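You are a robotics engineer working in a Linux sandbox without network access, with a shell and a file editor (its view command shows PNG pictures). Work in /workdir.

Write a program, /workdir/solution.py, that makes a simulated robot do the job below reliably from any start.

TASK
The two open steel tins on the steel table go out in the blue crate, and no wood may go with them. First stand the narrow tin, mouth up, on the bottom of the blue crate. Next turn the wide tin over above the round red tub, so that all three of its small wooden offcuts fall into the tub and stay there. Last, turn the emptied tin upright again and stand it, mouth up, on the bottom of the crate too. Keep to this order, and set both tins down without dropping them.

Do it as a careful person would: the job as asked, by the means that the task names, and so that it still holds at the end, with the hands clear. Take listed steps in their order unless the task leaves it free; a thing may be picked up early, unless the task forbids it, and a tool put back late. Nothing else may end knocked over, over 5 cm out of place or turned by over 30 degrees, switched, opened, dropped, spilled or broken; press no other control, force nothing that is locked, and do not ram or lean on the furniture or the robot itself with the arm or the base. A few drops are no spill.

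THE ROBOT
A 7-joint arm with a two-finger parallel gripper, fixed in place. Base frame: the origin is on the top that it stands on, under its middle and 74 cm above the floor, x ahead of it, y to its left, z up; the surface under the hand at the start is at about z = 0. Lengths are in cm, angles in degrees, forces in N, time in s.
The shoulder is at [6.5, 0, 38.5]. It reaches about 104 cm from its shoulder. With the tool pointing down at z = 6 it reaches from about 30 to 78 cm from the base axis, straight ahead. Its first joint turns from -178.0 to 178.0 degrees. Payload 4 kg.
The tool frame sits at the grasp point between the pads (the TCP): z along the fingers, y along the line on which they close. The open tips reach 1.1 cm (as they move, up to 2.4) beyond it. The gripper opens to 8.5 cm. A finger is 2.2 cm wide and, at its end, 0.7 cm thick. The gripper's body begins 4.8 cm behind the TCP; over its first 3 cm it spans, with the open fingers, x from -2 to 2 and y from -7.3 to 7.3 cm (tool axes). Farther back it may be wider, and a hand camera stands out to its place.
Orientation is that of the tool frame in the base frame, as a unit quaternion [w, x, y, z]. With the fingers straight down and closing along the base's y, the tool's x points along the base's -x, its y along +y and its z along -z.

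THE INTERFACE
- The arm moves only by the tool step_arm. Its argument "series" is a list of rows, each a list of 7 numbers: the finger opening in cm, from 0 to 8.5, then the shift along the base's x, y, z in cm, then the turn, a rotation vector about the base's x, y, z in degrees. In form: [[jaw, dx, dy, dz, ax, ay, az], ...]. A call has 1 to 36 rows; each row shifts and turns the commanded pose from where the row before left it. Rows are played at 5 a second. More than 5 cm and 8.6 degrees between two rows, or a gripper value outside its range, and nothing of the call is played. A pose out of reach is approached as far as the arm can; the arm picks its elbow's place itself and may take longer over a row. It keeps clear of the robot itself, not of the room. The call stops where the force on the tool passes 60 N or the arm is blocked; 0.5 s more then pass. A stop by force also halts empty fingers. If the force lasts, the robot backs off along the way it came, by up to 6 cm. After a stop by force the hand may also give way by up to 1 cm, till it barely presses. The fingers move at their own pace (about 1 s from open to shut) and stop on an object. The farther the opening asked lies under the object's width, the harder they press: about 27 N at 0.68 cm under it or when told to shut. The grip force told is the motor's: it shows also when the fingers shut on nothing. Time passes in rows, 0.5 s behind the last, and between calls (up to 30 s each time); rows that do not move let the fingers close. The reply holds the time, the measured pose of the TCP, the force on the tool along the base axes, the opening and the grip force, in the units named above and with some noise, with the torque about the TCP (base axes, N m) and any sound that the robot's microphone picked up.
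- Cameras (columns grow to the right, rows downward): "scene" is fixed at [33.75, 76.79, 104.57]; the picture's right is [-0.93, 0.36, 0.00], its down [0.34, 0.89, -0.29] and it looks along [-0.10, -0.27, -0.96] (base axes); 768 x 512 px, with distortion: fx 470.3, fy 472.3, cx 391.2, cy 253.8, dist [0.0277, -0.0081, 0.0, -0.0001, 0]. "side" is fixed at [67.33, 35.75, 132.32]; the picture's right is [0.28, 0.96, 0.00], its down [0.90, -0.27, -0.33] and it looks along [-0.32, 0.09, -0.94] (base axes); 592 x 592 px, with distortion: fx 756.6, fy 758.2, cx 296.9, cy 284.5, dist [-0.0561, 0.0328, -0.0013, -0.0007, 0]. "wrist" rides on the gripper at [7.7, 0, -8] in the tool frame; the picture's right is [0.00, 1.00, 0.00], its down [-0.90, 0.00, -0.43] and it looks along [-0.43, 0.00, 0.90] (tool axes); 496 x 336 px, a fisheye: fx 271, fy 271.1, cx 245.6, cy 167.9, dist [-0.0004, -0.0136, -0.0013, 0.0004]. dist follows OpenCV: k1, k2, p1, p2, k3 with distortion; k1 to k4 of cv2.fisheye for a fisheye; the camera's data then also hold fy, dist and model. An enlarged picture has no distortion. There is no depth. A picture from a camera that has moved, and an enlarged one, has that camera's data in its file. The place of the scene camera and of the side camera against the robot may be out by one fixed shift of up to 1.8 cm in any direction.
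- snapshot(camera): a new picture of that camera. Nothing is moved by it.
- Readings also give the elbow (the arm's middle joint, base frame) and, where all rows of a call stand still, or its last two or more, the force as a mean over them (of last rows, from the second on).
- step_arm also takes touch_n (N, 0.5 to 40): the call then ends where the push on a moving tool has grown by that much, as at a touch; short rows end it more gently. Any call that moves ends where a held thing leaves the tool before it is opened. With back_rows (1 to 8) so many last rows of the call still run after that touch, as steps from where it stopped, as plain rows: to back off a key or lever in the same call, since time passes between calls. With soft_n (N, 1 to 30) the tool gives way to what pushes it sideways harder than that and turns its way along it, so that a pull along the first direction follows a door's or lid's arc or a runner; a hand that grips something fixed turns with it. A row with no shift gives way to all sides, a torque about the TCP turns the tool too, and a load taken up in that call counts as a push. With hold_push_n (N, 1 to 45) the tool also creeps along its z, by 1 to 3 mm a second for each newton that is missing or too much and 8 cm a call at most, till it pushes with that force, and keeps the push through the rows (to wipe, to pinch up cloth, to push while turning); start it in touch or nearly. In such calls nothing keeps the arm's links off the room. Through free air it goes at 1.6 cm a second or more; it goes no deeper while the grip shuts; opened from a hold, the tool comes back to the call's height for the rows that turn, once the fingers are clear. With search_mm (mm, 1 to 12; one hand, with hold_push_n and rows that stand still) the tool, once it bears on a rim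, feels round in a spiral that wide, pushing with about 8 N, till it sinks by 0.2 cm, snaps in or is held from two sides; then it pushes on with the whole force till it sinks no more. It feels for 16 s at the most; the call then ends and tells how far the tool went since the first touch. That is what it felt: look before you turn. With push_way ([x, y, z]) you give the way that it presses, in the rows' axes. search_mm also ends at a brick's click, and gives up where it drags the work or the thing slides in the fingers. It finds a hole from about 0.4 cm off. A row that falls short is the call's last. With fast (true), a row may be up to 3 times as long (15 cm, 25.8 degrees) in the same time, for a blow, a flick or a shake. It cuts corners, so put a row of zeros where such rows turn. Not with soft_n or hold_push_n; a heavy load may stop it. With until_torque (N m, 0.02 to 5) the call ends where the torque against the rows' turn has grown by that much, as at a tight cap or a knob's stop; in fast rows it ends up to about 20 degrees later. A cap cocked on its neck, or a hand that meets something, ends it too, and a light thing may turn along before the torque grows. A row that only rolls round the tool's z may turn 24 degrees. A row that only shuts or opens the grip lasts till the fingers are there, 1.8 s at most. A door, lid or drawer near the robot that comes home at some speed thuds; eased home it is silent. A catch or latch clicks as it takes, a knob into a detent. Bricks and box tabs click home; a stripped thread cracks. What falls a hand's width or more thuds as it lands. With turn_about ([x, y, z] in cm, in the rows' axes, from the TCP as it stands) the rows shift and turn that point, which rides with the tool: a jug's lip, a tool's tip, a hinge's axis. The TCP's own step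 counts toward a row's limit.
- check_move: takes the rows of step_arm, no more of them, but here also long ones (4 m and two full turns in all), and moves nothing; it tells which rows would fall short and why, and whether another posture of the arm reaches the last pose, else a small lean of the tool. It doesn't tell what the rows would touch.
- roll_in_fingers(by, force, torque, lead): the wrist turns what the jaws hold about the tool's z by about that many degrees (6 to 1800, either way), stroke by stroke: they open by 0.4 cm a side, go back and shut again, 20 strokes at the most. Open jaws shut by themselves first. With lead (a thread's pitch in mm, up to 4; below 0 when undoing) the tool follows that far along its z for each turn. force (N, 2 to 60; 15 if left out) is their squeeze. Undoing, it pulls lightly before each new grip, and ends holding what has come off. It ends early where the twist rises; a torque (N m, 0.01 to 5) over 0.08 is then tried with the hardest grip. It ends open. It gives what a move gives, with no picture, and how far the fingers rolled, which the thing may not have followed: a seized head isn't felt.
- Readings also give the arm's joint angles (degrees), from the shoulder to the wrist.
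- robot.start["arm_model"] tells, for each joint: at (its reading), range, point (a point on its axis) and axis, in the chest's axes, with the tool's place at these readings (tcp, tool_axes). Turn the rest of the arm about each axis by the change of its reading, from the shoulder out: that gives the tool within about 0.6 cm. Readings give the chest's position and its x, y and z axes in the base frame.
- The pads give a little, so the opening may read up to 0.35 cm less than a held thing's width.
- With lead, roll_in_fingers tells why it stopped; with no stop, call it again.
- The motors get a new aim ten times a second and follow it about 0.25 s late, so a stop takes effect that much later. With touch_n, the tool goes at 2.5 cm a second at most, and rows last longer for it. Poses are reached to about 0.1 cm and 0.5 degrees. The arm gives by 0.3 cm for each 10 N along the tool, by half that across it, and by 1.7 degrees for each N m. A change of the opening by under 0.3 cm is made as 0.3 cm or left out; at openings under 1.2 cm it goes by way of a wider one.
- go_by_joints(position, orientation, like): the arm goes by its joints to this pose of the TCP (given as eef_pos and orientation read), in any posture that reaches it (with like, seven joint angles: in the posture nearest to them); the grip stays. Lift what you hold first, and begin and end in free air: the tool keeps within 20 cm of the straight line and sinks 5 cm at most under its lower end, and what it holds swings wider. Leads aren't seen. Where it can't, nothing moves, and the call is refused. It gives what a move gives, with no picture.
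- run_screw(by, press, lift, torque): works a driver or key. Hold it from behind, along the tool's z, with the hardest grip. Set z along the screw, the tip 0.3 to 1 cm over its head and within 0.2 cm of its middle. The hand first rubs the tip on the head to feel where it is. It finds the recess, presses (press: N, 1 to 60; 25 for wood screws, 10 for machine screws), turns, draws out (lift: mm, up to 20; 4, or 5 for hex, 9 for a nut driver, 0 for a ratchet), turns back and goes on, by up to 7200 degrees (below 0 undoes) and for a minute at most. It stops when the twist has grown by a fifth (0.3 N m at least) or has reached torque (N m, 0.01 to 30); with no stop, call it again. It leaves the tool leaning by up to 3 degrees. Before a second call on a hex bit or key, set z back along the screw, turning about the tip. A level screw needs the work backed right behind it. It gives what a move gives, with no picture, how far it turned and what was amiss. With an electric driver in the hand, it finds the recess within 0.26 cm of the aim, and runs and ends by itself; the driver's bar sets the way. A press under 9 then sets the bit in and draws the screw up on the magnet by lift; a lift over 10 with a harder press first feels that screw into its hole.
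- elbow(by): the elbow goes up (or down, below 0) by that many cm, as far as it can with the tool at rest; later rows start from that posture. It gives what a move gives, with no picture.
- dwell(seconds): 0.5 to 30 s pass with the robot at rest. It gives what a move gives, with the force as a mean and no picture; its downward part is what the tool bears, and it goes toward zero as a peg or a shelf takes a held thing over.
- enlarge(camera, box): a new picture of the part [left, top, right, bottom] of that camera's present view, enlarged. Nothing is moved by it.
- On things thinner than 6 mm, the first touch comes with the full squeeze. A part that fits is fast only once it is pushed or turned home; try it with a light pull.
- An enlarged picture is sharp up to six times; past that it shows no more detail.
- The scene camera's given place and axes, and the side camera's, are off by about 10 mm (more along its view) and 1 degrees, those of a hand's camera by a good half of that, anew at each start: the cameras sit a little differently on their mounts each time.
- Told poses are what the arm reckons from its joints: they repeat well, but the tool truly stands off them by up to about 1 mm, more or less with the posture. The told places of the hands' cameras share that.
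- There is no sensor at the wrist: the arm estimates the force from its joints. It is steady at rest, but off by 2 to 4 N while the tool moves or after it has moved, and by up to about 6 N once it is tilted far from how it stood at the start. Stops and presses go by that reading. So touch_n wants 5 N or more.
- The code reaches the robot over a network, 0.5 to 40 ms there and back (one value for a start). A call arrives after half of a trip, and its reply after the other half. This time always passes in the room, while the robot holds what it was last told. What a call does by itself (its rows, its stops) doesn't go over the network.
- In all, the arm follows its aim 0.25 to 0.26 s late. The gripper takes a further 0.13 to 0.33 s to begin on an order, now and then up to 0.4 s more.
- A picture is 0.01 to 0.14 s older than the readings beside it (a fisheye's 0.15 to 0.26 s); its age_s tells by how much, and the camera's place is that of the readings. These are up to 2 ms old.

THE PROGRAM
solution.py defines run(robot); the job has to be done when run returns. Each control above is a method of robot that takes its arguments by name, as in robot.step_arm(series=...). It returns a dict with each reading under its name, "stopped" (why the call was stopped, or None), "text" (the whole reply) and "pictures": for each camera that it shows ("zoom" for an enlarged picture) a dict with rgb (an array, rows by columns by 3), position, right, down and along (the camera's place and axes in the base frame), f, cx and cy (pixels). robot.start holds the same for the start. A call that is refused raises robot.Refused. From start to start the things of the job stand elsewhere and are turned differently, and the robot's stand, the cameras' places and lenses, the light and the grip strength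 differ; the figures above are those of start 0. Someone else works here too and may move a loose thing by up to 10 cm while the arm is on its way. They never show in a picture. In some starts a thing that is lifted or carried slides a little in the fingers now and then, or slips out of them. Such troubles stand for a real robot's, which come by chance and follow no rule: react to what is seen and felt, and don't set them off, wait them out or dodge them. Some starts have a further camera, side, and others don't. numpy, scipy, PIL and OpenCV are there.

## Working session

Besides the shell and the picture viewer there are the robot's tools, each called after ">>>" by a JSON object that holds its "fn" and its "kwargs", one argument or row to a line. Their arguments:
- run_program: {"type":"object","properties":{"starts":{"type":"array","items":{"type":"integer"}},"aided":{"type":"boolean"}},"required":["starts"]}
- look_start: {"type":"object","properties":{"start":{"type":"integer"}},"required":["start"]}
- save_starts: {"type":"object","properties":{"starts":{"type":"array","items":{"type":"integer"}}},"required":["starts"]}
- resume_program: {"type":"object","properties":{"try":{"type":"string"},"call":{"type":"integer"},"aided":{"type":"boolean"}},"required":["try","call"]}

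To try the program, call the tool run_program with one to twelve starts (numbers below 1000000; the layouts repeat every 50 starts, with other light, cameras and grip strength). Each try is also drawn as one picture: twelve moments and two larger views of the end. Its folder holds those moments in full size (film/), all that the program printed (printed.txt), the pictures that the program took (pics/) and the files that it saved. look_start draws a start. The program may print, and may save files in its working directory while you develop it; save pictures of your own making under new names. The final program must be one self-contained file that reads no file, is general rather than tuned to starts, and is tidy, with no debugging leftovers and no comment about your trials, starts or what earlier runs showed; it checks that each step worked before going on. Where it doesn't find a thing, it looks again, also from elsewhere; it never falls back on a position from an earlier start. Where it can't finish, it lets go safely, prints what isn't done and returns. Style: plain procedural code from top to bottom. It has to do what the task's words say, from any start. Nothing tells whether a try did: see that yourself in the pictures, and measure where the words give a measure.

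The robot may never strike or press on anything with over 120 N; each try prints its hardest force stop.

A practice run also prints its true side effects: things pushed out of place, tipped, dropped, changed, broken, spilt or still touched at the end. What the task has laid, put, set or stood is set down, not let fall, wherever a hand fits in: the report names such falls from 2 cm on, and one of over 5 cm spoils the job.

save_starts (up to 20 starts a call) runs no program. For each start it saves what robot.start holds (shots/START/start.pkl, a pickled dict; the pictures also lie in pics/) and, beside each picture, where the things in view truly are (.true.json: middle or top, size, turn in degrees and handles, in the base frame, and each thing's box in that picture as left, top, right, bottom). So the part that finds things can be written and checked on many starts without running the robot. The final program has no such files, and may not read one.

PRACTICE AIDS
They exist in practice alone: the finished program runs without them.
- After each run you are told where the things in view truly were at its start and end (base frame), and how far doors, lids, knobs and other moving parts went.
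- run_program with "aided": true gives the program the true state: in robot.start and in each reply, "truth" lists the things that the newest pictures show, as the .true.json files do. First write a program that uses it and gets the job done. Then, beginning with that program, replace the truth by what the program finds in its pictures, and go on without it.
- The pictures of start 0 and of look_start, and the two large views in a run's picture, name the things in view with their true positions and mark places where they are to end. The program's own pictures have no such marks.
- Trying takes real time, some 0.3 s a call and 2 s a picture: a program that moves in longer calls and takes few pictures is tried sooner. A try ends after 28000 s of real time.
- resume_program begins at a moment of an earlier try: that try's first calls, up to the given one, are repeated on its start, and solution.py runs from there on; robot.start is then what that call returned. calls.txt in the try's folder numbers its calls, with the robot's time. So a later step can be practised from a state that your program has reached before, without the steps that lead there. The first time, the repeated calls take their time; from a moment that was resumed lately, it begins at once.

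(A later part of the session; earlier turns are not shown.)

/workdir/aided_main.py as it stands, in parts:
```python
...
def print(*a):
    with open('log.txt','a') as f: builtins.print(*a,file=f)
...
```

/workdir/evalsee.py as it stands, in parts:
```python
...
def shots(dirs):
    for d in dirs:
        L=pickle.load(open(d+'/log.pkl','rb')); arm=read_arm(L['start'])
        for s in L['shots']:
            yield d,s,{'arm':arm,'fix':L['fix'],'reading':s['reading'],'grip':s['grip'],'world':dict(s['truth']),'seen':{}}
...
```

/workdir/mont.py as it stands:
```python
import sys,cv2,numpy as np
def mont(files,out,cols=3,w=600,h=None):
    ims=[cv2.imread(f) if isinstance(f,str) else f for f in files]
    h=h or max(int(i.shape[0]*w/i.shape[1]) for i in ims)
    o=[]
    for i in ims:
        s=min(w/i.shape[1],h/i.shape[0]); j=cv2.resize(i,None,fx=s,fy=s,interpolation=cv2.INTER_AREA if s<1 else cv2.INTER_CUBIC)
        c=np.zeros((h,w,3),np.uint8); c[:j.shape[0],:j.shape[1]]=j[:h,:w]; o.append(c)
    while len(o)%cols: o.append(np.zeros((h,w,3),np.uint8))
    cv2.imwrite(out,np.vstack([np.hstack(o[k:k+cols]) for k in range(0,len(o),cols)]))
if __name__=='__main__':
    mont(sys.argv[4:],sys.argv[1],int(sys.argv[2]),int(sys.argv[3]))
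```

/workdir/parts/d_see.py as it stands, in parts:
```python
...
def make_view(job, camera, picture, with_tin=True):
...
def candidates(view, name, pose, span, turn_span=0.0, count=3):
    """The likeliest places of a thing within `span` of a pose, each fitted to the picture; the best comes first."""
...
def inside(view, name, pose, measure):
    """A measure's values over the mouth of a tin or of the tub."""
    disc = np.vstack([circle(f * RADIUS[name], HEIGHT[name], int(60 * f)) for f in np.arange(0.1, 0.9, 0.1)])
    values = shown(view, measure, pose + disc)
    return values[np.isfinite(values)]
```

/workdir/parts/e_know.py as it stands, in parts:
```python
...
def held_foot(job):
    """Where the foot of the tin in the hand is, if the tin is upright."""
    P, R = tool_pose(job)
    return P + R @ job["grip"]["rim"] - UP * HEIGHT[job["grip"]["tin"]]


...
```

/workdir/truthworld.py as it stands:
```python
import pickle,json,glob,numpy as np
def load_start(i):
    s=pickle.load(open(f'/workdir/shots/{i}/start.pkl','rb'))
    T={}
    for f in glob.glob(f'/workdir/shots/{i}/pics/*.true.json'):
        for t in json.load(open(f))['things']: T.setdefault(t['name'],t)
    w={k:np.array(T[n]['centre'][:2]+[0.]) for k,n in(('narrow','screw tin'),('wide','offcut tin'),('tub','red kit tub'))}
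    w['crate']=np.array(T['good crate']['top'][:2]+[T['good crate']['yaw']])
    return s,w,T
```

```bash
cd /workdir && cat parts/e_know.py parts/f_act.py devtail.py build.sh
```

```text
# ---------------------------------------------------------------- keeping track of things

LEAST_SCORE = {"narrow": 0.5, "wide": 0.45, "tub": 0.4, "crate": 0.7}


def in_crate(world, pose):
    return "crate" in world and bool(np.all(np.abs(within(world["crate"], pose)[:2]) < CRATE_INSIDE))


def apart(name, a, b):
    """How far a thing has gone between two of its poses."""
    if name == "crate":
        return np.hypot(*(a - b)[:2]) + 0.35 * abs(wrap(2 * (a[2] - b[2])) / 2)
    return np.hypot(*(a - b)[:2])


def believable(job, sighting):
    """Whether a match is good enough, has the thing's colour and lies where the thing can stand."""
    name, view, pose = sighting["name"], sighting["view"], sighting["pose"]
    if sighting["score"] < LEAST_SCORE[name] or sighting["seen"] < 0.4:
        return False
    if name == "crate":
        return True
    red, blue = inside(view, name, pose, "red"), inside(view, name, pose, "blue")
    if len(red) < 20 or box_distance(pose, *STAND_BOXES[0]) < 3:
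        return False
    if name == "tub":
        return np.median(red) > 0.12
    others = [other for other in RADIUS if other in job["seen"] and other != name]
    clear = all(apart(name, pose, job["world"][other]) > RADIUS[name] + 1 for other in others)
    return clear and np.median(red) < 0.1 and np.median(blue) < 0.1 and (pose[2] > 0) == in_crate(job["world"], pose)


def starting_points(job, view, name):
    """Where to search a picture for a thing: round its last place if it has one, else everywhere."""
    world = job["world"]
    if name in world and name != "crate":
        return [(np.append(world[name][:2], foot), 13.0, 0.0) for foot in (0.0, CRATE_FLOOR)[:1 if name == "tub" else 2]]
    if name in world:
        return [(world[name], 12.0, 30.0)]
    if name != "crate":
        return [(np.zeros(3), 110.0, 0.0)]
    grid = level_grid([0, 0], 120.0, 1.0, HEIGHT["crate"] / 2)
    blue = cv2.blur(np.float32(shown(view, "blue", grid) > 0.1), (31, 31))
    return [(grid[blue > 0.8 * blue.max()].mean(0) * [1, 1, 0], 15.0, 90.0)] if blue.max() > 0.2 else []


def sight(job, view, name):
    """The best believable match of a thing in one picture, or None."""
    known = job["world"].get(name)
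    found = [s for start in starting_points(job, view, name) for s in candidates(view, name, *start) if believable(job, s)]
    for sighting in found:
        stays = known is not None and apart(name, sighting["pose"], known) < 2
        sighting["close"] = name != "crate" and np.linalg.norm(sighting["pose"] - view["position"]) < 55
        sighting["trust"] = sighting["score"] + 0.4 * sighting["seen"] + 0.15 * stays + 0.4 * sighting["close"]
    return max(found, key=lambda sighting: sighting["trust"], default=None)


def look(job):
    """Looks with every camera and updates the places of the things; returns how far the farthest has moved."""
    job["reading"] = job["robot"].dwell(seconds=0.5)
    job["views"] = [take_view(job, camera) for camera in job["fix"]]
    job["seen"], job["sightings"], moved = {}, [], 0.0
    for name in THINGS:
        if job["grip"] and job["grip"]["tin"] == name:
            continue
        sightings = [s for s in (sight(job, view, name) for view in job["views"]) if s]
        if sightings:
            best = job["seen"][name] = max(sightings, key=lambda sighting: sighting["trust"])
            job["sightings"] += [s for s in sightings if apart(name, s["pose"], best["pose"]) < 9]
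            agreeing = [s for s in sightings if apart(name, s["pose"], best["pose"]) < 2.5]
            pose = best["pose"] if best["close"] else fit(agreeing, best["pose"], free_part(name))
            shift = apart(name, pose, job["world"][name]) if name in job["world"] else np.inf
            if shift > 0.8 or best["close"]:
                job["world"][name] = pose
            moved = max(moved, shift)
    return moved


def panel_in(view):
    """The control panel's place from its coloured marks in one picture, and how many marks bear it out."""
    grid = level_grid(view["position"], 80.0 if view["camera"] != "wrist" else 45.0, 0.3, PANEL_MARKS_Z)
    blobs = {}
    for colour, level, least, most in (("green", 0.12, 2.5, 9), ("warm", 0.22, 15, 60)):
        _, _, stats, middles = cv2.connectedComponentsWithStats(np.uint8(shown(view, colour, grid) > level))
        area = stats[:, cv2.CC_STAT_AREA] * 0.3 ** 2
        blobs[colour] = (middles[(area > least) & (area < most)] * 0.3 + grid[0, 0, :2]) @ [1, 1j]
    marks = np.array([mark for _, mark in PANEL_MARKS])
    best = (None, 0)
    for (colour_a, a), (colour_b, b) in itertools.combinations(PANEL_MARKS, 2):
        for p, q in itertools.product(blobs[colour_a], blobs[colour_b]):
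            if abs(abs(q - p) - abs(b - a)) < 0.8:
                turn = np.angle((q - p) / (b - a))
                at = p + (marks - a) * np.exp(1j * turn)
                gaps = np.array([np.abs(blobs[colour] - spot).min(initial=9) for (colour, _), spot in zip(PANEL_MARKS, at)])
                in_sight = np.isfinite(shown(view, "green", np.column_stack([at.real, at.imag, np.full(len(at), PANEL_MARKS_Z)])))
                support = np.sum(np.where(gaps < 1.5, 1 - gaps / 10, -0.4 * in_sight))
                if support > best[1]:
                    best = (np.array([at[0].real, at[0].imag, np.degrees(turn)]), support)
    return best


def note_panel(job, views):
    frame, support = max((panel_in(view) for view in views), key=lambda found: found[1])
    if support > 2.3:
        job["world"]["panel"] = frame


def with_sighting(sightings, new):
    """Adds a sighting to those kept for calibration.  Where the thing has been moved, its older ones go."""
    camera = new["view"]["camera"]
    before = [s for s in sightings if s["name"] == new["name"] and s["view"]["camera"] == camera]
    if before and apart(new["name"], before[-1]["pose"], new["pose"]) > (4.0 if camera == "wrist" else 1.5):
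        return [s for s in sightings if s["name"] != new["name"]] + [new]
    if before and camera != "wrist":
        return [s for s in sightings if s is not before[-1]] + [max(new, before[-1], key=lambda s: s["trust"])]
    return sightings + [new]


def calibrate(job, sightings):
    """Finds how each camera truly sits, from the outlines of the same things in many pictures.

    Returns whether the outlines agree.  Those that do not are left out, the worst first.
    """
    cameras = list(job["fix"])
    doubt = np.array([[0.6] * 6 if camera == "wrist" else [1.5, 1.5, 2.0, 1.0, 1.0, 1.0] for camera in cameras])
    poses = np.array([job["world"][name] for name in THINGS])
    free = np.array([free_part(name) for name in THINGS])
    unpack = lambda x: (dict(zip(cameras, x[12:].reshape(-1, 6))), dict(zip(THINGS, poses + free * x[:12].reshape(4, 3))))

    def misfits(x):
        fixes, places = unpack(x)
        return [misfit(s, fixes[s["view"]["camera"]], places[s["name"]]) for s in sightings]

    x, total = np.concatenate([np.zeros(12), *job["fix"].values()]), len(sightings)
    cost = lambda x: np.concatenate([*misfits(x), 0.01 * x[:12], 2 * x[12:] / doubt.ravel()])
    while len(sightings) > 0.7 * total:
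        x = least_squares(cost, x, loss="soft_l1", ftol=1e-4).x
        errors = [np.median(np.abs(m)) for m in misfits(x)]
        if max(errors) < 1.5:
            fixes, places = unpack(x)
            for camera in cameras:
                job["fix"][camera][:] = fixes[camera]
            job["world"].update(places)
            return True
        sightings = [s for s, error in zip(sightings, errors) if error < max(errors)]
    return False


def held_foot(job):
    """Where the foot of the tin in the hand is, if the tin is upright."""
    P, R = tool_pose(job)
    return P + R @ job["grip"]["rim"] - UP * HEIGHT[job["grip"]["tin"]]


def look_in_hand(job):
    """Measures where the upright tin sits in the fingers; returns the picture."""
    job["reading"] = job["robot"].dwell(seconds=0.5)
    grip, foot = job["grip"], held_foot(job)
    view = take_view(job, "wrist", with_tin=False)
    found = [s for drop in (0.0, 0.5, 1.0, 1.5, 2.0) for s in candidates(view, grip["tin"], foot - drop * UP, 2.0, count=1)]
    found = [s for s in found if s["score"] > 0.4 and apart(grip["tin"], s["pose"], foot) < 2.5]
    if found:
        best = refine(view, grip["tin"], max(found, key=lambda s: s["score"])["pose"], np.ones(3))
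        grip["rim"] = grip["rim"] + (best["pose"] - foot) @ tool_pose(job)[1]
    return view


def wood_share(view, name, pose):
    """What part of a tin's or the tub's mouth shows wood."""
    warm = inside(view, name, pose, "warm")
    return np.mean(warm > 0.08) if len(warm) else 0.0


# ---------------------------------------------------------------- getting a view

def unwind(job):
    """Brings the arm into its plain posture, with the empty hand high ahead of it."""
    lift(job, VIEW_Z + 7)
    heading = float(bearing(tool_pose(job)[0] - job["arm"]["shoulder"]))
    x, y, z, w = Rotation.from_matrix(leaning(heading, 15.0)).as_quat().tolist()
    for reach, height in ((40, 45), (30, 50), (50, 45), (25, 60)):
        position = placed([*job["arm"]["shoulder"][:2], heading], np.array([reach, 0, height])).tolist()
        try:
            job["reading"] = job["robot"].go_by_joints(position=position, orientation=[w, x, y, z], like=[heading, 15, 0, 100, 0, 50, 0])
            return
        except job["robot"].Refused:
            continue


def view_from_above(job, target, z=VIEW_Z, used=()):
    """Takes the empty hand to where its camera sees a point, and looks."""
    job["jaw"] = FREE_HAND["open"]
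    plans = extend(job, from_here(job), view_goals(target, z, used), FREE_HAND, False)
    if not plans:
        unwind(job)
        plans = extend(job, from_here(job), view_goals(target, max(z, VIEW_Z), used), FREE_HAND, False)
    if plans:
        travel(job, plans[0]["P"], plans[0]["R"])
    look(job)


def top_of(job, name):
    return np.append(job["world"][name][:2], HEIGHT[name])


def search(job, names):
    """Looks over the whole work area, from one place after another, till the named things are found."""
    scene = job["robot"].start["pictures"]["scene"]
    middle = np.subtract(scene["position"], np.multiply(scene["along"], scene["position"][2] / scene["along"][2]))
    for turn, scale in ((0, 1.0), (-25, 0.8), (25, 0.8), (-20, 1.3), (20, 1.3), (0, 0.6)):
        if any(name not in job["world"] for name in names):
            view_from_above(job, scale * spin(turn) @ middle, VIEW_Z + 10)
    missing = [name for name in names if name not in job["world"]]
    if missing:
        raise RuntimeError("found no upright " + " and no ".join(NAMES[name] for name in missing))


def find(job, name):
    """Gets a fresh sight of a thing: from here, from above its last place, or else anywhere."""
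    lift(job, CARRY_Z)
    look(job)
    for z in (VIEW_Z, VIEW_Z - 5):
        if name not in job["seen"] and name in job["world"]:
            view_from_above(job, top_of(job, name), z, [heading_of(tool_pose(job)[1])])
    if name not in job["seen"]:
        job["world"].pop(name, None)
        search(job, [name])


def survey(job):
    """Finds all things, looks at them from several sides and calibrates the cameras on them."""
    look(job)
    note_panel(job, job["views"])
    search(job, THINGS)
    for _ in range(3):
        sightings, views = list(job["sightings"]), list(job["views"])
        for name, z in (("crate", VIEW_Z), ("tub", VIEW_Z), ("tub", 15.0), ("wide", VIEW_Z), ("narrow", VIEW_Z)):
            view_from_above(job, top_of(job, name), z, [heading_of(tool_pose(job)[1])] if name == "tub" else [])
            views += job["views"]
            for new in job["sightings"]:
                sightings = with_sighting(sightings, new)
        if calibrate(job, sightings):
            break
    note_panel(job, views)


# ---------------------------------------------------------------- handling a tin

def holding(job):
    """Whether the fingers still stand on the tin; if not, they open."""
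    grip = job["grip"]
    if abs(job["reading"]["opening"] - grip["width"]) < 0.55:
        return True
    job["world"][grip["tin"]] = held_foot(job) * [1, 1, 0]
    job["grip"] = None
    set_jaw(job, grip["open"])
    return False


def pick(job, tin):
    """Takes a tin up.  The hand stays empty where something has been moved or the grip fails."""
    job["reading"] = job["robot"].elbow(by=20)
    choice = plan_errand(job, tin)
    if not choice:
        unwind(job)
        choice = plan_errand(job, tin)
    if not choice:
        raise RuntimeError("the arm has no way to take the %s and do its errand" % NAMES[tin])
    grip, plan = choice
    heading = heading_of(plan["stages"][0][1][0])
    job["jaw"] = grip["open"]
    P, R = upright_poses(grip, job["world"][tin], heading)
    if not travel(job, np.append(P[:2], CARRY_Z), R) or look(job) > 1.5:
        return
    P, R = upright_poses(grip, job["world"][tin], heading)
    if not move(job, P + 6.5 * UP, R) or look(job) > 1.5 or tin not in job["seen"]:
        return
    P, R = upright_poses(grip, job["world"][tin], heading)
    if not (move(job, P + 6 * UP, R) and move(job, P, R, step=0.4, touch_n=8)):
        return
    set_jaw(job, 0.0)
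    job["grip"] = grip
    if holding(job):
        lift(job, P[2] + 4, step=1.0)
        if holding(job):
            look_in_hand(job)


def set_down(job, z):
    """Lowers the tin till it stands on a surface at height z, and lets go.  Tells whether it got there."""
    grip, (P, R) = job["grip"], tool_pose(job)
    P = P - UP * (held_foot(job)[2] - z)
    if not move(job, P + 2.5 * UP, R, step=0.5, touch_n=12):
        return False
    for force in (6, 9, 12):
        move(job, P - 0.8 * UP, R, step=0.15, touch_n=force)
        if not holding(job):
            return False
        if held_foot(job)[2] < z + 0.6:
            job["world"][grip["tin"]] = np.append(held_foot(job)[:2], z)
            job["grip"] = None
            set_jaw(job, grip["open"])
            lift(job, P[2] + 5, step=1.0)
            return True
    return False


def put_back(job):
    """Stands the tin in the hand where it was taken from."""
    grip = job["grip"]
    plans = extend(job, from_here(job), pick_goals(job, grip), grip, True)
    if plans and travel(job, *(part[0] for part in plans[0]["stages"][0])):
        set_down(job, job["world"][grip["tin"]][2])


def approach(job):
    """Carries the tin to the start of its next stage and returns that stage; None where things have changed."""
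    plans = plan_carry(job, from_here(job), job["grip"])
    if not plans:
        return put_back(job)
    P, R = plans[0]["stages"][0]
    arrived = travel(job, P[0], R[0])
    if not holding(job):
        return None
    rim = job["grip"]["rim"]
    moved = look(job)
    look_in_hand(job)
    return (P, R) if arrived and max(moved, np.linalg.norm(job["grip"]["rim"] - rim)) < 1.0 else None


def pour(job):
    """Turns the wide tin over above the tub and upright again, and sees whether it is empty."""
    stage = approach(job)
    if not stage:
        return
    P, R = stage
    tub, half, full = job["world"]["tub"], np.searchsorted(POUR_TILTS, 70), len(POUR_TILTS)
    going = play(job, P[:half], R[:half])
    if going:
        look(job)
        going = apart("tub", job["world"]["tub"], tub) < 1.2 and play(job, P[half:full], R[half:full])
    if not holding(job):
        return
    job["reading"] = job["robot"].dwell(seconds=1.0)
    back = full + np.argmin(np.linalg.norm(R[full:] - tool_pose(job)[1], axis=(1, 2)))
    play(job, P[back:], R[back:])
    if holding(job):
        view = look_in_hand(job)
        job["poured"] = wood_share(view, "wide", held_foot(job)) < 0.05


def place(job):
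    """Stands the tin on the crate's bottom."""
    if approach(job):
        set_down(job, CRATE_FLOOR)
        lift(job, CARRY_Z)


def deliver(job, tin):
    """Does a tin's errand step by step, until the tin is seen standing in the crate."""
    for _ in range(25):
        if not (job["grip"] and holding(job)):
            find(job, tin)
            if in_crate(job["world"], job["world"][tin]) and (tin == "narrow" or job["poured"]):
                return
            pick(job, tin)
        elif tin == "wide" and not job["poured"]:
            pour(job)
        else:
            place(job)
    raise RuntimeError("the %s did not get into the crate" % NAMES[tin])


def check_result(job):
    """Looks into the tub and the crate once more."""
    view_from_above(job, top_of(job, "tub"), 20.0)
    view_from_above(job, top_of(job, "crate"))


def run(robot):
    job = {"robot": robot, "reading": robot.start, "arm": read_arm(robot.start), "jaw": FREE_HAND["open"],
           "fix": {camera: np.zeros(6) for camera in robot.start["pictures"]},
           "world": {}, "seen": {}, "grip": None, "poured": False}
    try:
        survey(job)
        deliver(job, "narrow")
        deliver(job, "wide")
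        check_result(job)
        print("Done.")
    except (RuntimeError, robot.Refused) as reason:
        print("Not done:", reason)


# ======== development wrapper (not part of the final program)
import pickle as _pk, builtins as _bi, time as _tm, traceback as _tb
_LOG=[]; _J={}; _depth=[0]
def _p(*a):
    with open('log.txt','a') as f: _bi.print(' '*_depth[0],*a,file=f)
_NM={'screw tin':'narrow','offcut tin':'wide','red kit tub':'tub'}
def _truth():
    w={}
    for r in [_J['start']]+[e[2] for e in _LOG]:
        for t in r.get('truth') or []:
            if t['name'] in _NM: w[_NM[t['name']]]=np.array(t['centre'][:2]+[t['foot_top_z'][0]])
            if t['name']=='good crate': w['crate']=np.array(t['top'][:2]+[t['yaw']])
    return w
class _Rec:
    def __init__(s,r): s.r=r; s.start=r.start; s.Refused=r.Refused; _J['start']=dict(r.start)
    def __getattr__(s,n):
        def f(**k):
            r=getattr(s.r,n)(**k); _LOG.append((n,k,dict(r)))
            if n not in('snapshot','dwell','check_move'):
                t=r['text']; i=t.find('heard')
                _p('>%d %s t%.0f n%d'%(len(_LOG),n[:5],r['time_s'],len(k.get('series',[]))),np.round(r['eef_pos'],1),np.round(r['joint angles']).astype(int),'F',np.round(r['ft_force']).astype(int),'o',r['opening'],('STOP '+r['stopped'][:90]) if r['stopped'] else '',t[i:i+30] if i>=0 else '')
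            return r
        return f
def _wrap(n,after=None):
    f=globals()[n]
    def g(*a,**k):
        if not after: _p(n,*[x for x in a if isinstance(x,str)]); _depth[0]+=1
        t=_tm.process_time()
        try: r=f(*a,**k)
        finally:
            if not after: _depth[0]-=1
        if after: _p(n,'%.1fs'%(_tm.process_time()-t),after(r,*a))
        return r
    globals()[n]=g
def _seen(r,job):
    w=_truth(); o='moved %.1f'%r
    for n,s in job['seen'].items():
        d=job['world'][n]-w[n] if n in w else job['world'][n]
        if n=='crate' and n in w: d[2]=wrap(2*d[2])/2
        o+=' | %s %s %.2f/%.1f %s'%(n[:2],s['view']['camera'][:2],s['score'],s['seen'],np.round(d,1).tolist())
    return o
for _n in('survey','find','search','pick','pour','place','set_down','let_go','check_result','unwind'):
    if _n in globals(): _wrap(_n)
_wrap('look',_seen)
_wrap('calibrate',lambda r,job,s:'%s n%d %s'%(r,len(s),{c:np.round(f,1).tolist() for c,f in job['fix'].items()}))
_wrap('note_panel',lambda r,job,v:job['world'].get('panel'))
_wrap('look_in_hand',lambda r,job:'%s wood %.2f'%(np.round(job['grip']['axes'].T@job['grip']['rim'],2),wood_share(r,job['grip']['tin'],held_foot(job))))
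_wrap('plan_errand',lambda r,job,tin:r and 'lean %.0f open %.1f slack %.1f'%(np.degrees(np.arccos(-r[0]['axes'][2,2])),r[0]['open'],r[1]['slack']))
import copy as _cp
_SH=[]; _mv=make_view
def make_view(job,camera,picture,with_tin=True):
    _SH.append(dict(n=len(_LOG),camera=camera,picture=picture,with_tin=with_tin,truth=_truth(),reading={k:job['reading'][k] for k in('eef_pos','orientation','opening','joint angles')},**_cp.deepcopy({k:job[k] for k in('world','grip','poured')})))
    _J['job']=job
    return _mv(job,camera,picture,with_tin)
_run=run
def run(robot):
    np.set_printoptions(suppress=True,linewidth=200,precision=2)
    try: _run(_Rec(robot))
    finally: _pk.dump(dict(start=_J['start'],log=_LOG,shots=_SH,fix=_J['job']['fix']),open('log.pkl','wb'))
#!/bin/sh
cd /workdir; cat parts/[a-z]_*.py > final.py
if [ "$1" = final ]; then cp final.py solution.py; else cat final.py devtail.py > solution.py; fi
python3 -m py_compile solution.py && wc -l solution.py
```

```bash
cd /workdir && ls runs/ && cat lib.py evalsee.py && cat runs/014_start70/log.txt 2>/dev/null | cut -c1-200 | tail -80; df -h /workdir | tail -1
```

```text
003_start0
004_start0
005_start0
006_start0
007_start0
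008_start3
009_start3
010_start1
010_start2
010_start3
010_start4
011_start0
011_start11
011_start12
011_start13
011_start14
011_start5
011_start6
011_start7
011_start8
011_start9
012_start15
013_start10
013_start16
013_start38
013_start39
014_start10
014_start67
014_start68
014_start69
014_start70
014_start71
import sys,time,glob,pickle,numpy as np
from truthworld import *
from mont import mont
exec(''.join(open(f).read() for f in sorted(glob.glob('/workdir/parts/[a-e]_*.py'))))
np.set_printoptions(suppress=True,linewidth=200,precision=2)
TN={'screw tin':'narrow','offcut tin':'wide','red kit tub':'tub'}
def tworld(truth):
    w={}
    for t in truth:
        if t['name'] in TN:
            n=TN[t['name']]; w[n]=np.array(t['centre'][:2]+[t['foot_top_z'][0]])
        if t['name']=='good crate': w['crate']=np.array(t['top'][:2]+[t['yaw']])
    return w
from lib import *
import collections
def shots(dirs):
    for d in dirs:
        L=pickle.load(open(d+'/log.pkl','rb')); arm=read_arm(L['start'])
        for s in L['shots']:
            yield d,s,{'arm':arm,'fix':L['fix'],'reading':s['reading'],'grip':s['grip'],'world':dict(s['truth']),'seen':{}}
if __name__=='__main__':
    exec(sys.argv[1])
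    G=collections.defaultdict(list)
    for d,s,job in shots(sys.argv[2:]):
        if not s['with_tin']: continue
        v=make_view(job,s['camera'],s['picture'])
        for n in('narrow','wide'):
            if s['grip'] and s['grip']['tin']==n: continue
            p=s['truth'][n].copy(); p[2]=CRATE_FLOOR*(p[2]>.5)
            P,sc,seen=ring_scores(v,n,p,13); dd=np.linalg.norm(P-p,axis=1)
            k=np.argmax(np.where(dd<.8,sc,-1))
            far=(dd>3)&(np.abs(P-p).max(1)<13)
            for o in RADIUS:
                if o!=n: far&=np.linalg.norm((P-s['truth'][o])[:,:2],axis=1)>RADIUS[n]+1
            if seen[k]>.7 and (s['camera']!='wrist' or np.linalg.norm(v['position']-p)<55): G[n,s['camera']=='wrist',p[2]>0].append((sc[k],sc[far].max(),dd[k]))
    for k in sorted(G):
        a=np.array(G[k]); print(k[0],'wrist' if k[1] else 'fixed','crate' if k[2] else 'table',len(a),'true',np.percentile(a[:,0],[0,10,25,50]),'false',np.percentile(a[:,1],[50,90,100]),'err',np.percentile(a[:,2],[50,100]))
  >15 step_ t23 n22 [60.5  4.  14.9] [ 28  49  27  88  -8  44 -76] F [ 0 -1 -1] o 8.53  
  look 0.7s moved 1.9 | cr si 1.00/1.0 [43.9, 33.3, 65.9] | tu wr 0.88/1.0 [62.3, -2.4, 0.0] | na sc 0.83/1.0 [71.5, 42.4, 0.0] | wi sc 0.78/1.0 [82.7, 24.8, 0.0]
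  >20 step_ t30 n22 [77.4 23.6 33. ] [20 58  5 27 -3 80 -6] F [-1  0  0] o 8.53  
  look 0.6s moved 2.8 | cr si 1.00/1.0 [43.9, 33.3, 65.9] | tu sc 0.85/1.0 [60.8, -3.7, 0.0] | na wr 0.84/1.0 [72.5, 44.8, 0.0] | wi wr 0.86/1.0 [84.0, 27.2, 0.0]
  >25 step_ t34 n8 [69.  40.8 33. ] [30 59 -3 27 -2 80 16] F [ 0 -1  0] o 8.53  
  look 0.7s moved 0.4 | cr si 1.00/0.9 [43.9, 33.3, 65.9] | tu sc 0.86/1.0 [60.8, -3.7, 0.0] | na wr 0.84/1.0 [72.2, 44.9, 0.0] | wi wr 0.83/1.0 [83.7, 27.3, 0.0]
  calibrate 0.4s True n20 {'scene': [2.1, -0.7, 0.0, -0.7, -0.2, -0.4], 'wrist': [0.5, 0.4, 0.3, -0.5, -0.2, -0.1], 'side': [-3.0, 1.6, 0.1, 0.7, 1.1, 0.0]}
  note_panel 0.4s [100.5   34.21  -0.28]
 find narrow
  look 0.7s moved 0.1 | cr si 1.00/0.9 [44.6, 33.1, 65.3] | tu sc 0.85/1.0 [61.8, -1.9, 0.0] | na wr 0.87/1.0 [72.0, 44.1, 0.0] | wi wr 0.83/1.0 [83.4, 26.6, 0.0]
 pick narrow
  >34 elbow t39 n0 [69.  40.8 33. ] [30 59 -3 27 -2 80 16] F [ 1 -1  0] o 8.53  
  plan_errand 0.2s lean 35 open 2.4 slack 2.4
  >35 step_ t42 n7 [74.9 42.6 30.1] [ 18  63 -19  33 -10  62  53] F [0 0 1] o 2.35  
  look 0.6s moved 0.1 | cr si 1.00/1.0 [44.6, 33.1, 65.3] | tu sc 0.85/1.0 [61.8, -1.9, 0.0] | na si 0.78/1.0 [72.0, 44.1, 0.0] | wi sc 0.81/1.0 [83.4, 26.6, 0.0]
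  >40 step_ t46 n5 [75.  42.5 15.3] [ 16  72 -21  42 -11  46  60] F [ 0 -1  1] o 2.35  
  look 0.6s moved 0.2 | cr si 1.00/1.0 [44.6, 33.1, 65.3] | tu sc 0.85/1.0 [61.8, -1.9, 0.0] | na wr 0.86/0.6 [72.0, 44.0, 0.0] | wi sc 0.81/1.0 [83.4, 26.6, 0.0]
  >45 step_ t48 n1 [74.9 42.5 14.8] [ 16  72 -21  43 -11  45  60] F [0 0 1] o 2.35  
  >46 step_ t52 n15 [74.9 42.5  8.8] [ 15  77 -22  42 -11  41  63] F [-1 -1  2] o 2.35  
  >47 step_ t53 n3 [74.9 42.5  8.8] [ 15  77 -22  43 -11  40  62] F [ 0 -1  2] o 0.97  
  >48 step_ t55 n5 [74.9 42.5 12.8] [ 15  74 -22  42 -11  44  61] F [ 0  0 -1] o 0.97  
  look_in_hand 0.1s [0.27 2.92 0.85] wood 0.00
 place
  >51 step_ t60 n17 [46.3 45.6 30.1] [ 17  36 -29  94 -15  30  57] F [0 0 1] o 0.97  
  look 0.5s moved 0.1 | cr sc 1.00/0.9 [44.6, 33.1, 65.3] | tu sc 0.86/1.0 [61.8, -1.9, 0.0] | wi sc 0.80/1.0 [83.4, 26.6, 0.0]
  look_in_hand 0.1s [0.33 3.05 0.26] wood 0.00
  set_down
   >58 step_ t67 n18 [46.3 45.7 21.2] [ 16  45 -31  99 -14  17  61] F [0 0 1] o 0.92  
   >59 step_ t71 n18 [46.4 45.7 12.5] [ 16  56 -32 100 -11   6  64] F [ 0 -1  1] o 0.92  
   >60 step_ t75 n23 [46.4 45.7 10. ] [ 16  59 -32 100 -10   4  65] F [0 0 2] o 0.92 STOP stopped in row 21: the force on the tool changed by as much as was asked; the commanded po 
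   >61 step_ t77 n3 [46.4 45.7 10. ] [ 16  59 -32 100 -10   4  65] F [1 0 2] o 2.35  
   >62 step_ t78 n5 [46.3 45.7 15. ] [ 16  53 -32 100 -11   9  62] F [ 0 -1  1] o 2.35  
  >63 step_ t80 n6 [46.4 45.6 30. ] [ 16  36 -32  94 -12  29  55] F [0 0 0] o 2.35  
 find narrow
  look 0.7s moved 0.2 | cr sc 1.00/0.9 [44.6, 33.1, 65.3] | tu sc 0.85/1.0 [61.8, -1.9, 0.0] | na sc 0.74/1.0 [43.4, 46.3, 1.2] | wi sc 0.81/1.0 [83.4, 26.6, 0.0]
 find wide
  look 0.6s moved 0.2 | cr sc 1.00/0.9 [44.6, 33.1, 65.3] | tu sc 0.85/1.0 [61.8, -1.9, 0.0] | na sc 0.74/1.0 [43.4, 46.3, 1.2] | wi sc 0.80/1.0 [83.4, 26.6, 0.0]
 pick wide
  >72 elbow t85 n0 [46.4 45.7 30. ] [ 21  34 -23  94 -23  31  64] F [ 0 -1  0] o 2.35  
  plan_errand 0.8s lean 40 open 3.3 slack 2.1
  >73 step_ t90 n15 [79.5 29.4 30. ] [ 10  51  -8  60 -26  38  51] F [-2  0  2] o 3.24  
  look 0.6s moved 0.2 | cr si 1.00/1.0 [44.6, 33.1, 65.3] | tu sc 0.86/1.0 [61.8, -1.9, 0.0] | na si 0.74/1.0 [43.4, 46.3, 1.2] | wi si 0.77/0.7 [83.4, 26.6, 0.0]
  >78 step_ t94 n6 [79.4 29.3 13.9] [  6  64 -16  66 -27  20  62] F [0 0 1] o 3.24  
  look 0.7s moved 0.3 | cr si 1.00/1.0 [44.6, 33.1, 65.3] | tu sc 0.86/0.8 [61.8, -1.9, 0.0] | na si 0.73/1.0 [43.4, 46.3, 1.2] | wi wr 0.87/0.7 [83.4, 26.6, 0.0]
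  >83 step_ t96 n1 [79.4 29.4 13.5] [  6  65 -17  66 -27  20  62] F [-1 -1  1] o 3.24  
  >84 step_ t100 n16 [79.3 29.4  7.4] [  4  72 -20  65 -26  15  66] F [ 0 -1  0] o 3.24  
  >85 step_ t101 n3 [79.4 29.4  7.5] [  5  72 -20  65 -26  15  66] F [ 2 -1  2] o 0.73  
  >86 step_ t103 n4 [79.3 29.5 11.4] [  5  67 -18  65 -26  18  63] F [ 0  0 -1] o 0.68  
  look_in_hand 0.1s [ 0.41 -4.49 -0.18] wood 0.00
 pour
  >89 step_ t108 n16 [55.7  0.6 17. ] [-50  53 -42 109 -19  22 101] F [0 0 0] o 0.68  
  look 0.5s moved 0.2 | cr sc 1.00/1.0 [44.6, 33.1, 65.3] | tu sc 0.82/0.6 [61.8, -1.9, 0.0] | na si 0.74/1.0 [43.4, 46.3, 1.2]
  look_in_hand 0.1s [ 0.45 -4.49 -0.14] wood 0.00
  >96 step_ t114 n14 [62.2  3.5 18.2] [-42  57 -30 100 -56  35  41] F [ 0 -2  1] o 0.68  
  look 0.5s moved 0.3 | cr sc 1.00/1.0 [44.6, 33.1, 65.3] | tu sc 0.80/0.6 [61.8, -1.9, 0.0] | na si 0.74/1.0 [43.4, 46.3, 1.2]
  >101 step_ t120 n18 [64.7 -6.5 19.9] [-51  97 -32  64 -65  91 -16] F [ 0 -2  3] o 0.68  
  >103 step_ t128 n30 [55.8  0.7 18. ] [-50  52 -42 108 -20  24 101] F [0 0 1] o 0.68  
  look_in_hand 0.1s [ 0.47 -4.48 -0.19] wood 0.00
 place
  >106 step_ t133 n17 [43.1 32.4 30.1] [-16  37 -50 107 -18  34  85] F [0 0 0] o 0.68  
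  look 0.4s moved 1.2 | cr si 1.00/0.9 [44.6, 33.1, 65.3] | tu sc 0.84/1.0 [61.3, -3.0, 0.0] | na wr 0.75/0.7 [43.5, 46.5, 1.2]
  look_in_hand 0.1s [ 0.51 -4.4  -0.04] wood 0.00
 place
  >113 step_ t137 n2 [43.9 33.7 30. ] [-13  38 -49 105 -17  35  84] F [ 0 -1  0] o 0.68  
  look 0.5s moved 0.1 | cr si 1.00/0.9 [44.6, 33.1, 65.3] | tu sc 0.85/1.0 [61.3, -3.0, 0.0] | na wr 0.70/0.6 [43.5, 46.5, 1.2]
  look_in_hand 0.1s [ 0.75 -4.76 -0.21] wood 0.00
  set_down
   >120 step_ t144 n19 [43.9 33.7 20.6] [-11  49 -46 110 -16  21  90] F [0 0 1] o 0.68  
   >121 step_ t148 n19 [43.9 33.8 11.4] [ -9  62 -44 110 -12  11  94] F [ 0 -1  2] o 0.68  
   >122 step_ t153 n22 [44.  33.8  8.8] [ -9  66 -43 110 -10   8  95] F [0 0 3] o 0.73 STOP stopped in row 21: the force on the tool changed by as much as was asked; the commanded po 
   >123 step_ t154 n3 [43.9 33.8  8.8] [ -9  66 -43 110 -10   8  95] F [0 0 3] o 3.32  
   >124 step_ t156 n6 [43.9 33.7 13.9] [-10  58 -44 110 -11  13  92] F [-2 -2  1] o 3.32  
  >125 step_ t158 n6 [43.9 33.7 30.1] [-13  38 -49 105 -17  34  83] F [0 0 0] o 3.32  
 find wide
  look 0.7s moved 0.3 | cr si 1.00/0.9 [44.6, 33.1, 65.3] | tu sc 0.85/1.0 [61.3, -3.0, 0.0] | na wr 0.79/1.0 [43.5, 46.6, 1.2] | wi si 0.77/1.0 [48.6, 35.0, 1.2]
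 check_result
  >130 step_ t164 n17 [57.7 -7.  19.9] [-26  39 -15  96  -7  39  68] F [ 0 -1  0] o 8.53  
  look 0.6s moved 0.3 | cr sc 1.00/1.0 [44.6, 33.1, 65.3] | tu wr 0.89/1.0 [61.4, -3.1, 0.0] | na si 0.72/1.0 [43.5, 46.6, 1.2] | wi si 0.77/1.0 [48.6, 35.0, 1.2]
  >135 step_ t170 n19 [45.1 27.9 33. ] [  5  26 -31  93   0  56  63] F [ 0 -1  1] o 8.53  
  look 0.7s moved 0.3 | cr sc 1.00/0.8 [44.6, 33.1, 65.3] | tu sc 0.84/1.0 [61.4, -3.1, 0.0] | na wr 0.81/0.6 [43.4, 46.7, 1.2] | wi wr 0.66/1.0 [48.3, 34.8, 1.2]
/dev/vda        252G  3.1G   79G   4% /
```

```bash
cd /workdir && cat mont.py && cat > woodm.py <<'E'
from evalsee import *
import glob
ims=[]
for d in sorted(glob.glob('runs/014_*')):
    row=[]
    for _,s,job in shots([d]):
        if not s['with_tin'] and s['grip']['tin']=='wide':
            row.append(s['picture']['rgb'])
    ims.append(np.hstack([cv2.resize(r,(372,252)) for r in row[:3]+[row[-1]]]))
from PIL import Image
Image.fromarray(np.vstack(ims)).save('/tmp/w.png')
E
OMP_NUM_THREADS=1 python3 woodm.py
```

```text
import sys,cv2,numpy as np
def mont(files,out,cols=3,w=600,h=None):
    ims=[cv2.imread(f) if isinstance(f,str) else f for f in files]
    h=h or max(int(i.shape[0]*w/i.shape[1]) for i in ims)
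    o=[]
    for i in ims:
        s=min(w/i.shape[1],h/i.shape[0]); j=cv2.resize(i,None,fx=s,fy=s,interpolation=cv2.INTER_AREA if s<1 else cv2.INTER_CUBIC)
        c=np.zeros((h,w,3),np.uint8); c[:j.shape[0],:j.shape[1]]=j[:h,:w]; o.append(c)
    while len(o)%cols: o.append(np.zeros((h,w,3),np.uint8))
    cv2.imwrite(out,np.vstack([np.hstack(o[k:k+cols]) for k in range(0,len(o),cols)]))
if __name__=='__main__':
    mont(sys.argv[4:],sys.argv[1],int(sys.argv[2]),int(sys.argv[3]))
```

View /tmp/w.png

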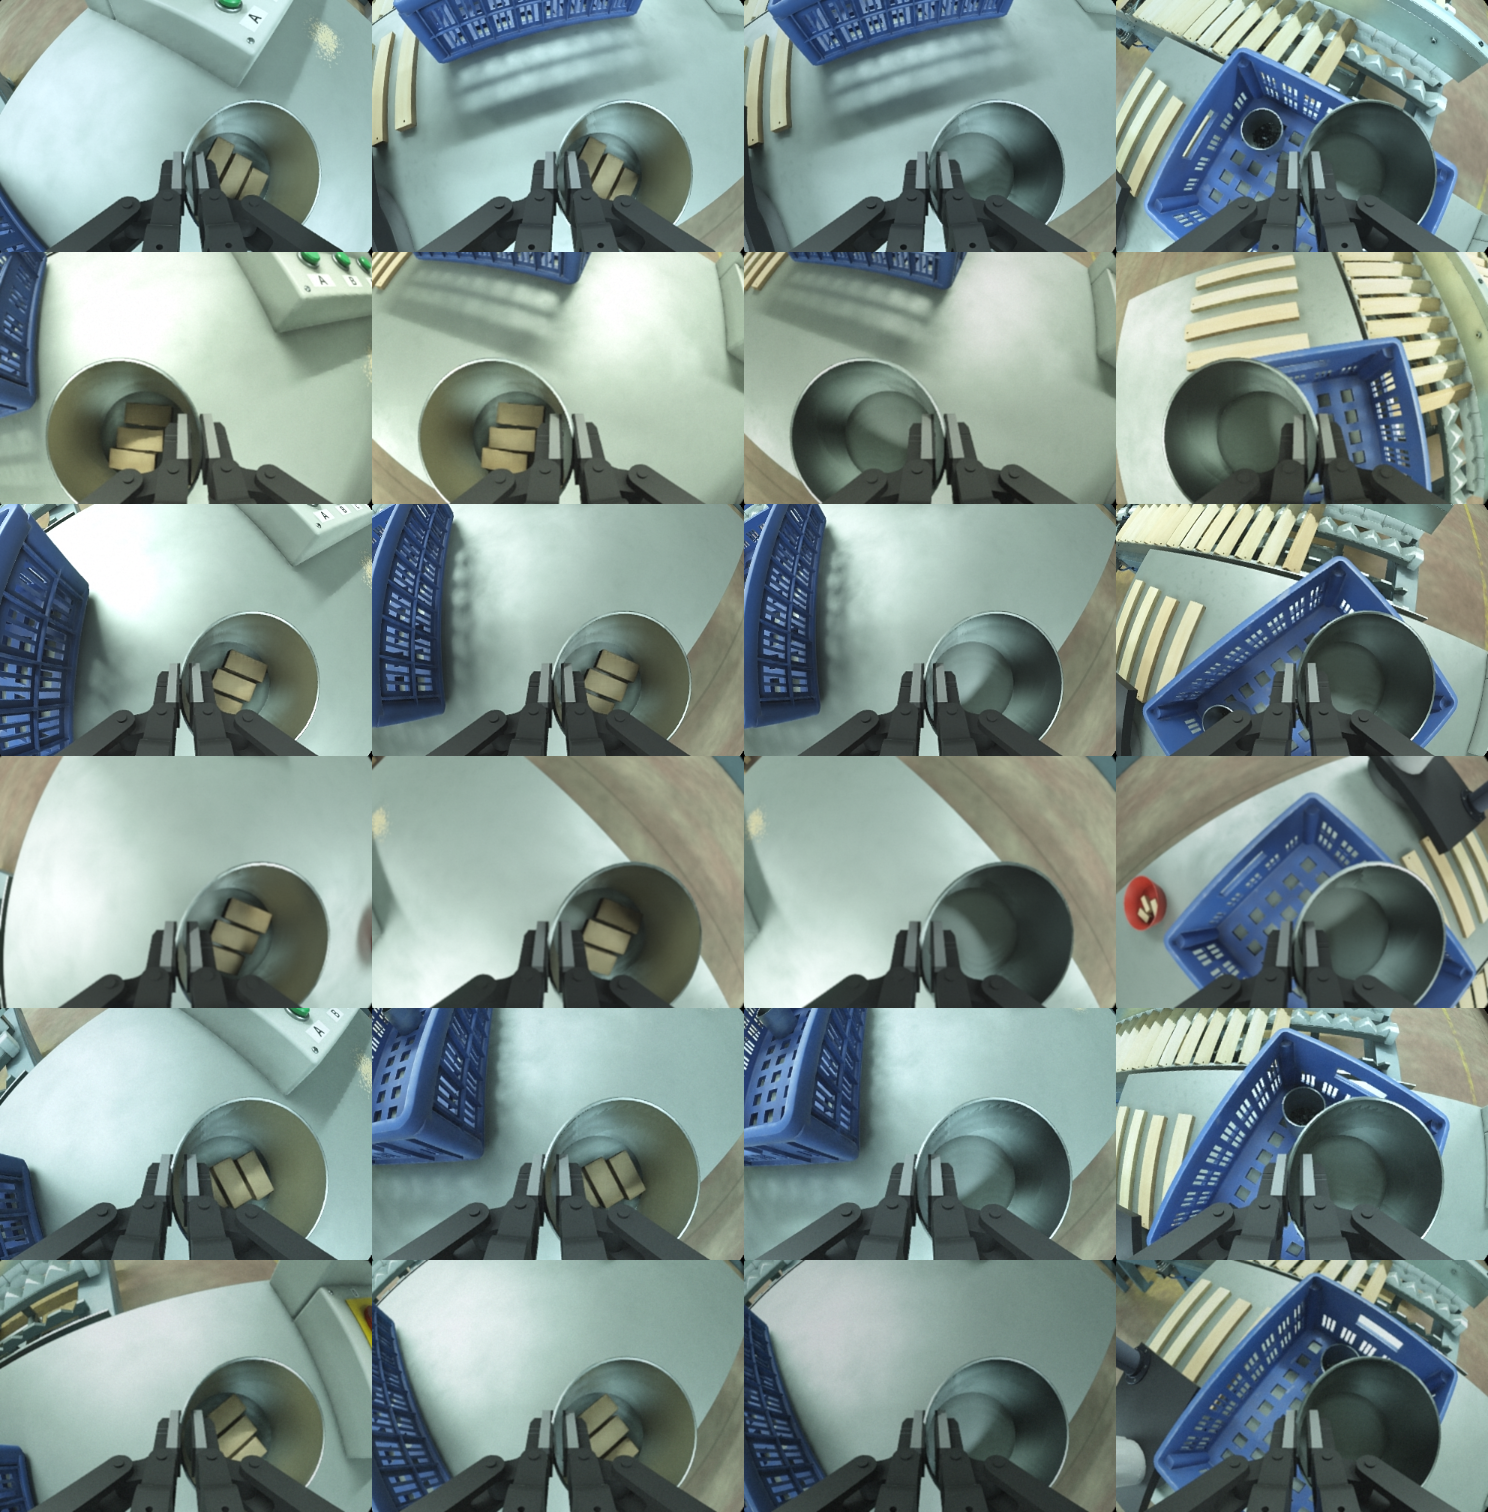

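```bash
cd /workdir && cat > woodt.py <<'E'
from evalsee import *
import glob
for d in sorted(glob.glob('runs/014_*'))+['runs/012_start15']:
  try:
    for _,s,job in shots([d]):
        if not s['with_tin'] and s['grip']['tin']=='wide':
            v=make_view(job,s['camera'],s['picture'],False)
            w=inside(v,'wide',held_foot(job),'warm')
            rgb=s['picture']['rgb'].astype(float)
            print(d[-7:],s['poured'],np.percentile(w,[2,10,50,90,97,100]).round(3),'all',np.nanpercentile(v['warm'],[25,50,75]).round(3),len(w))
  except Exception as e: print(d,e)
E
sed -i 's/precision=2/precision=3/' lib.py; OMP_NUM_THREADS=1 python3 woodt.py
```

```text
start10 False [-0.069 -0.062  0.015  0.049  0.06   0.077] all [-0.05  -0.047 -0.042] 159
start10 False [-0.068 -0.066  0.016  0.051  0.059  0.073] all [-0.058 -0.05  -0.047] 155
start10 False [-0.077 -0.075 -0.066 -0.056 -0.048 -0.044] all [-0.064 -0.051 -0.049] 155
start10 True [-0.07  -0.067 -0.059 -0.044 -0.042 -0.039] all [-0.087 -0.052  0.002] 153
start67 False [-0.014 -0.005  0.062  0.094  0.112  0.143] all [-0.001  0.001  0.002] 162
start67 False [-0.017 -0.012  0.063  0.1    0.108  0.123] all [-0.002  0.     0.002] 148
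start67 False [-0.026 -0.023 -0.014 -0.007 -0.004  0.004] all [-0.008 -0.     0.001] 149
start67 True [-0.018 -0.016 -0.009 -0.001  0.001  0.005] all [-0.013  0.001  0.048] 149
start68 False [-0.045 -0.037  0.037  0.072  0.081  0.089] all [-0.043 -0.027 -0.019] 162
start68 False [-0.048 -0.04   0.029  0.067  0.075  0.094] all [-0.038 -0.027 -0.02 ] 160
start68 False [-0.058 -0.054 -0.042 -0.033 -0.028 -0.019] all [-0.046 -0.028 -0.023] 157
start68 True [-0.051 -0.048 -0.033 -0.02  -0.018 -0.007] all [-0.052 -0.025  0.039] 158
start69 False [-0.041 -0.033  0.039  0.07   0.091  0.103] all [-0.024 -0.018 -0.009] 161
start69 False [-0.028 -0.015  0.051  0.071  0.081  0.093] all [-0.023 -0.017  0.046] 144
start69 False [-0.043 -0.041 -0.033 -0.02  -0.018 -0.017] all [-0.024 -0.02   0.042] 148
start69 True [-0.055 -0.052 -0.038 -0.028 -0.024 -0.02 ] all [-0.056 -0.027  0.024] 152
start70 False [-0.075 -0.071  0.023  0.045  0.053  0.054] all [-0.053 -0.044 -0.031] 157
start70 False [-0.076 -0.071  0.016  0.044  0.051  0.056] all [-0.074 -0.052 -0.044] 148
start70 False [-0.086 -0.082 -0.068 -0.056 -0.049 -0.043] all [-0.083 -0.056 -0.048] 148
start70 True [-0.083 -0.08  -0.061 -0.045 -0.043 -0.03 ] all [-0.093 -0.052  0.002] 148
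start70 True [-0.083 -0.08  -0.061 -0.047 -0.042 -0.036] all [-0.085 -0.051  0.005] 147
start71 False [-0.064 -0.053  0.023  0.061  0.065  0.091] all [-0.036 -0.029 -0.016] 157
start71 False [-0.066 -0.059  0.012  0.054  0.067  0.077] all [-0.041 -0.033 -0.017] 149
start71 False [-0.078 -0.073 -0.055 -0.043 -0.037 -0.025] all [-0.048 -0.036 -0.023] 150
start71 True [-0.07  -0.067 -0.044 -0.03  -0.026 -0.023] all [-0.138 -0.05  -0.029] 149
runs/012_start15 tuple indices must be integers or slices, not str
```

```bash
cd /workdir && python3 - <<'E'
import re
p='parts/e_know.py'; s=open(p).read()
i=s.index('def wood_share')
s=s[:i]+'''def shows_wood(view, name, pose):
    """Whether some of what a tin's or the tub's mouth shows is clearly warmer in colour than the rest."""
    warm = inside(view, name, pose, "warm")
    return len(warm) > 20 and np.mean(warm > np.percentile(warm, 10) + 0.065) > 0.015
'''
open(p,'w').write(s)
p='parts/d_see.py'; s=open(p).read()
s=s.replace("int(60 * f)) for f in np.arange(0.1, 0.9, 0.1)])","int(100 * f)) for f in np.arange(0.05, 0.85, 0.05)])")
open(p,'w').write(s)
E
sed -i 's/len(red) < 20/len(red) < 60/' parts/e_know.py; sed -i 's/len(warm) > 20/len(warm) > 60/' parts/e_know.py
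cat > woodt.py <<'E'
from evalsee import *
import glob
ims=[]
for d in sorted(glob.glob('runs/014_*')):
    for _,s,job in shots([d]):
        job['world']=s['world']
        if not s['with_tin'] and s['grip']['tin']=='wide':
            v=make_view(job,s['camera'],s['picture'],False)
            w=inside(v,'wide',held_foot(job),'warm')
            print(d[-7:],s['poured'],'%.3f'%np.mean(w>np.percentile(w,10)+.065),'%.3f'%(np.percentile(w,98.5)-np.percentile(w,10)),end=' | ')
    print()
    for _,s,job in shots([d]):
        if s['camera']=='wrist' and 'tub' in s['world'] and not s['grip'] and np.linalg.norm(s['world']['tub']-s['picture']['position'])<40:
            v=make_view(job,s['camera'],s['picture'])
            S=candidates(v,'tub',s['world']['tub'],3)
            if not S or S[0]['seen']<.8: continue
            w=inside(v,'tub',S[0]['pose'],'warm'); r=inside(v,'tub',S[0]['pose'],'red')
            print('   tub',s['poured'],'%.3f'%np.mean(w>np.percentile(w,10)+.065),'%.3f'%(np.percentile(w,98.5)-np.percentile(w,10)),np.percentile(r,[2,10,50,90]))
            if s['poured']: ims.append(s['picture']['rgb'][...,::-1])
mont(ims,'/tmp/w.png',3,496)
E
OMP_NUM_THREADS=1 python3 woodt.py
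```

```text
start10 False 0.597 0.126 | start10 False 0.559 0.133 | start10 False 0.000 0.029 | start10 True 0.000 0.026 | 
   tub False 0.000 0.015 [0.259 0.267 0.305 0.367]
   tub True 0.003 0.050 [-0.016 -0.004  0.269  0.338]
start67 False 0.548 0.125 | start67 False 0.543 0.127 | start67 False 0.000 0.019 | start67 True 0.000 0.019 | 
   tub False 0.000 0.016 [0.298 0.304 0.341 0.4  ]
   tub True 0.034 0.072 [0.002 0.031 0.301 0.376]
start68 False 0.562 0.122 | start68 False 0.522 0.118 | start68 False 0.000 0.036 | start68 True 0.000 0.033 | 
   tub False 0.000 0.012 [0.284 0.292 0.319 0.382]
   tub True 0.003 0.057 [0.007 0.015 0.263 0.347]
start69 False 0.627 0.127 | start69 False 0.500 0.100 | start69 False 0.000 0.023 | start69 True 0.000 0.028 | 
   tub False 0.000 0.013 [0.29  0.296 0.326 0.385]
   tub True 0.000 0.053 [0.006 0.015 0.275 0.363]
start70 False 0.726 0.125 | start70 False 0.633 0.128 | start70 False 0.000 0.035 | start70 True 0.000 0.040 | start70 True 0.000 0.041 | 
   tub False 0.000 0.016 [0.26  0.268 0.301 0.363]
   tub True 0.006 0.052 [-0.01  -0.003  0.257  0.332]
start71 False 0.575 0.125 | start71 False 0.531 0.130 | start71 False 0.000 0.045 | start71 True 0.000 0.040 | 
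   tub False 0.000 0.020 [0.273 0.278 0.307 0.37 ]
   tub True 0.006 0.050 [-0.005  0.002  0.272  0.339]
```

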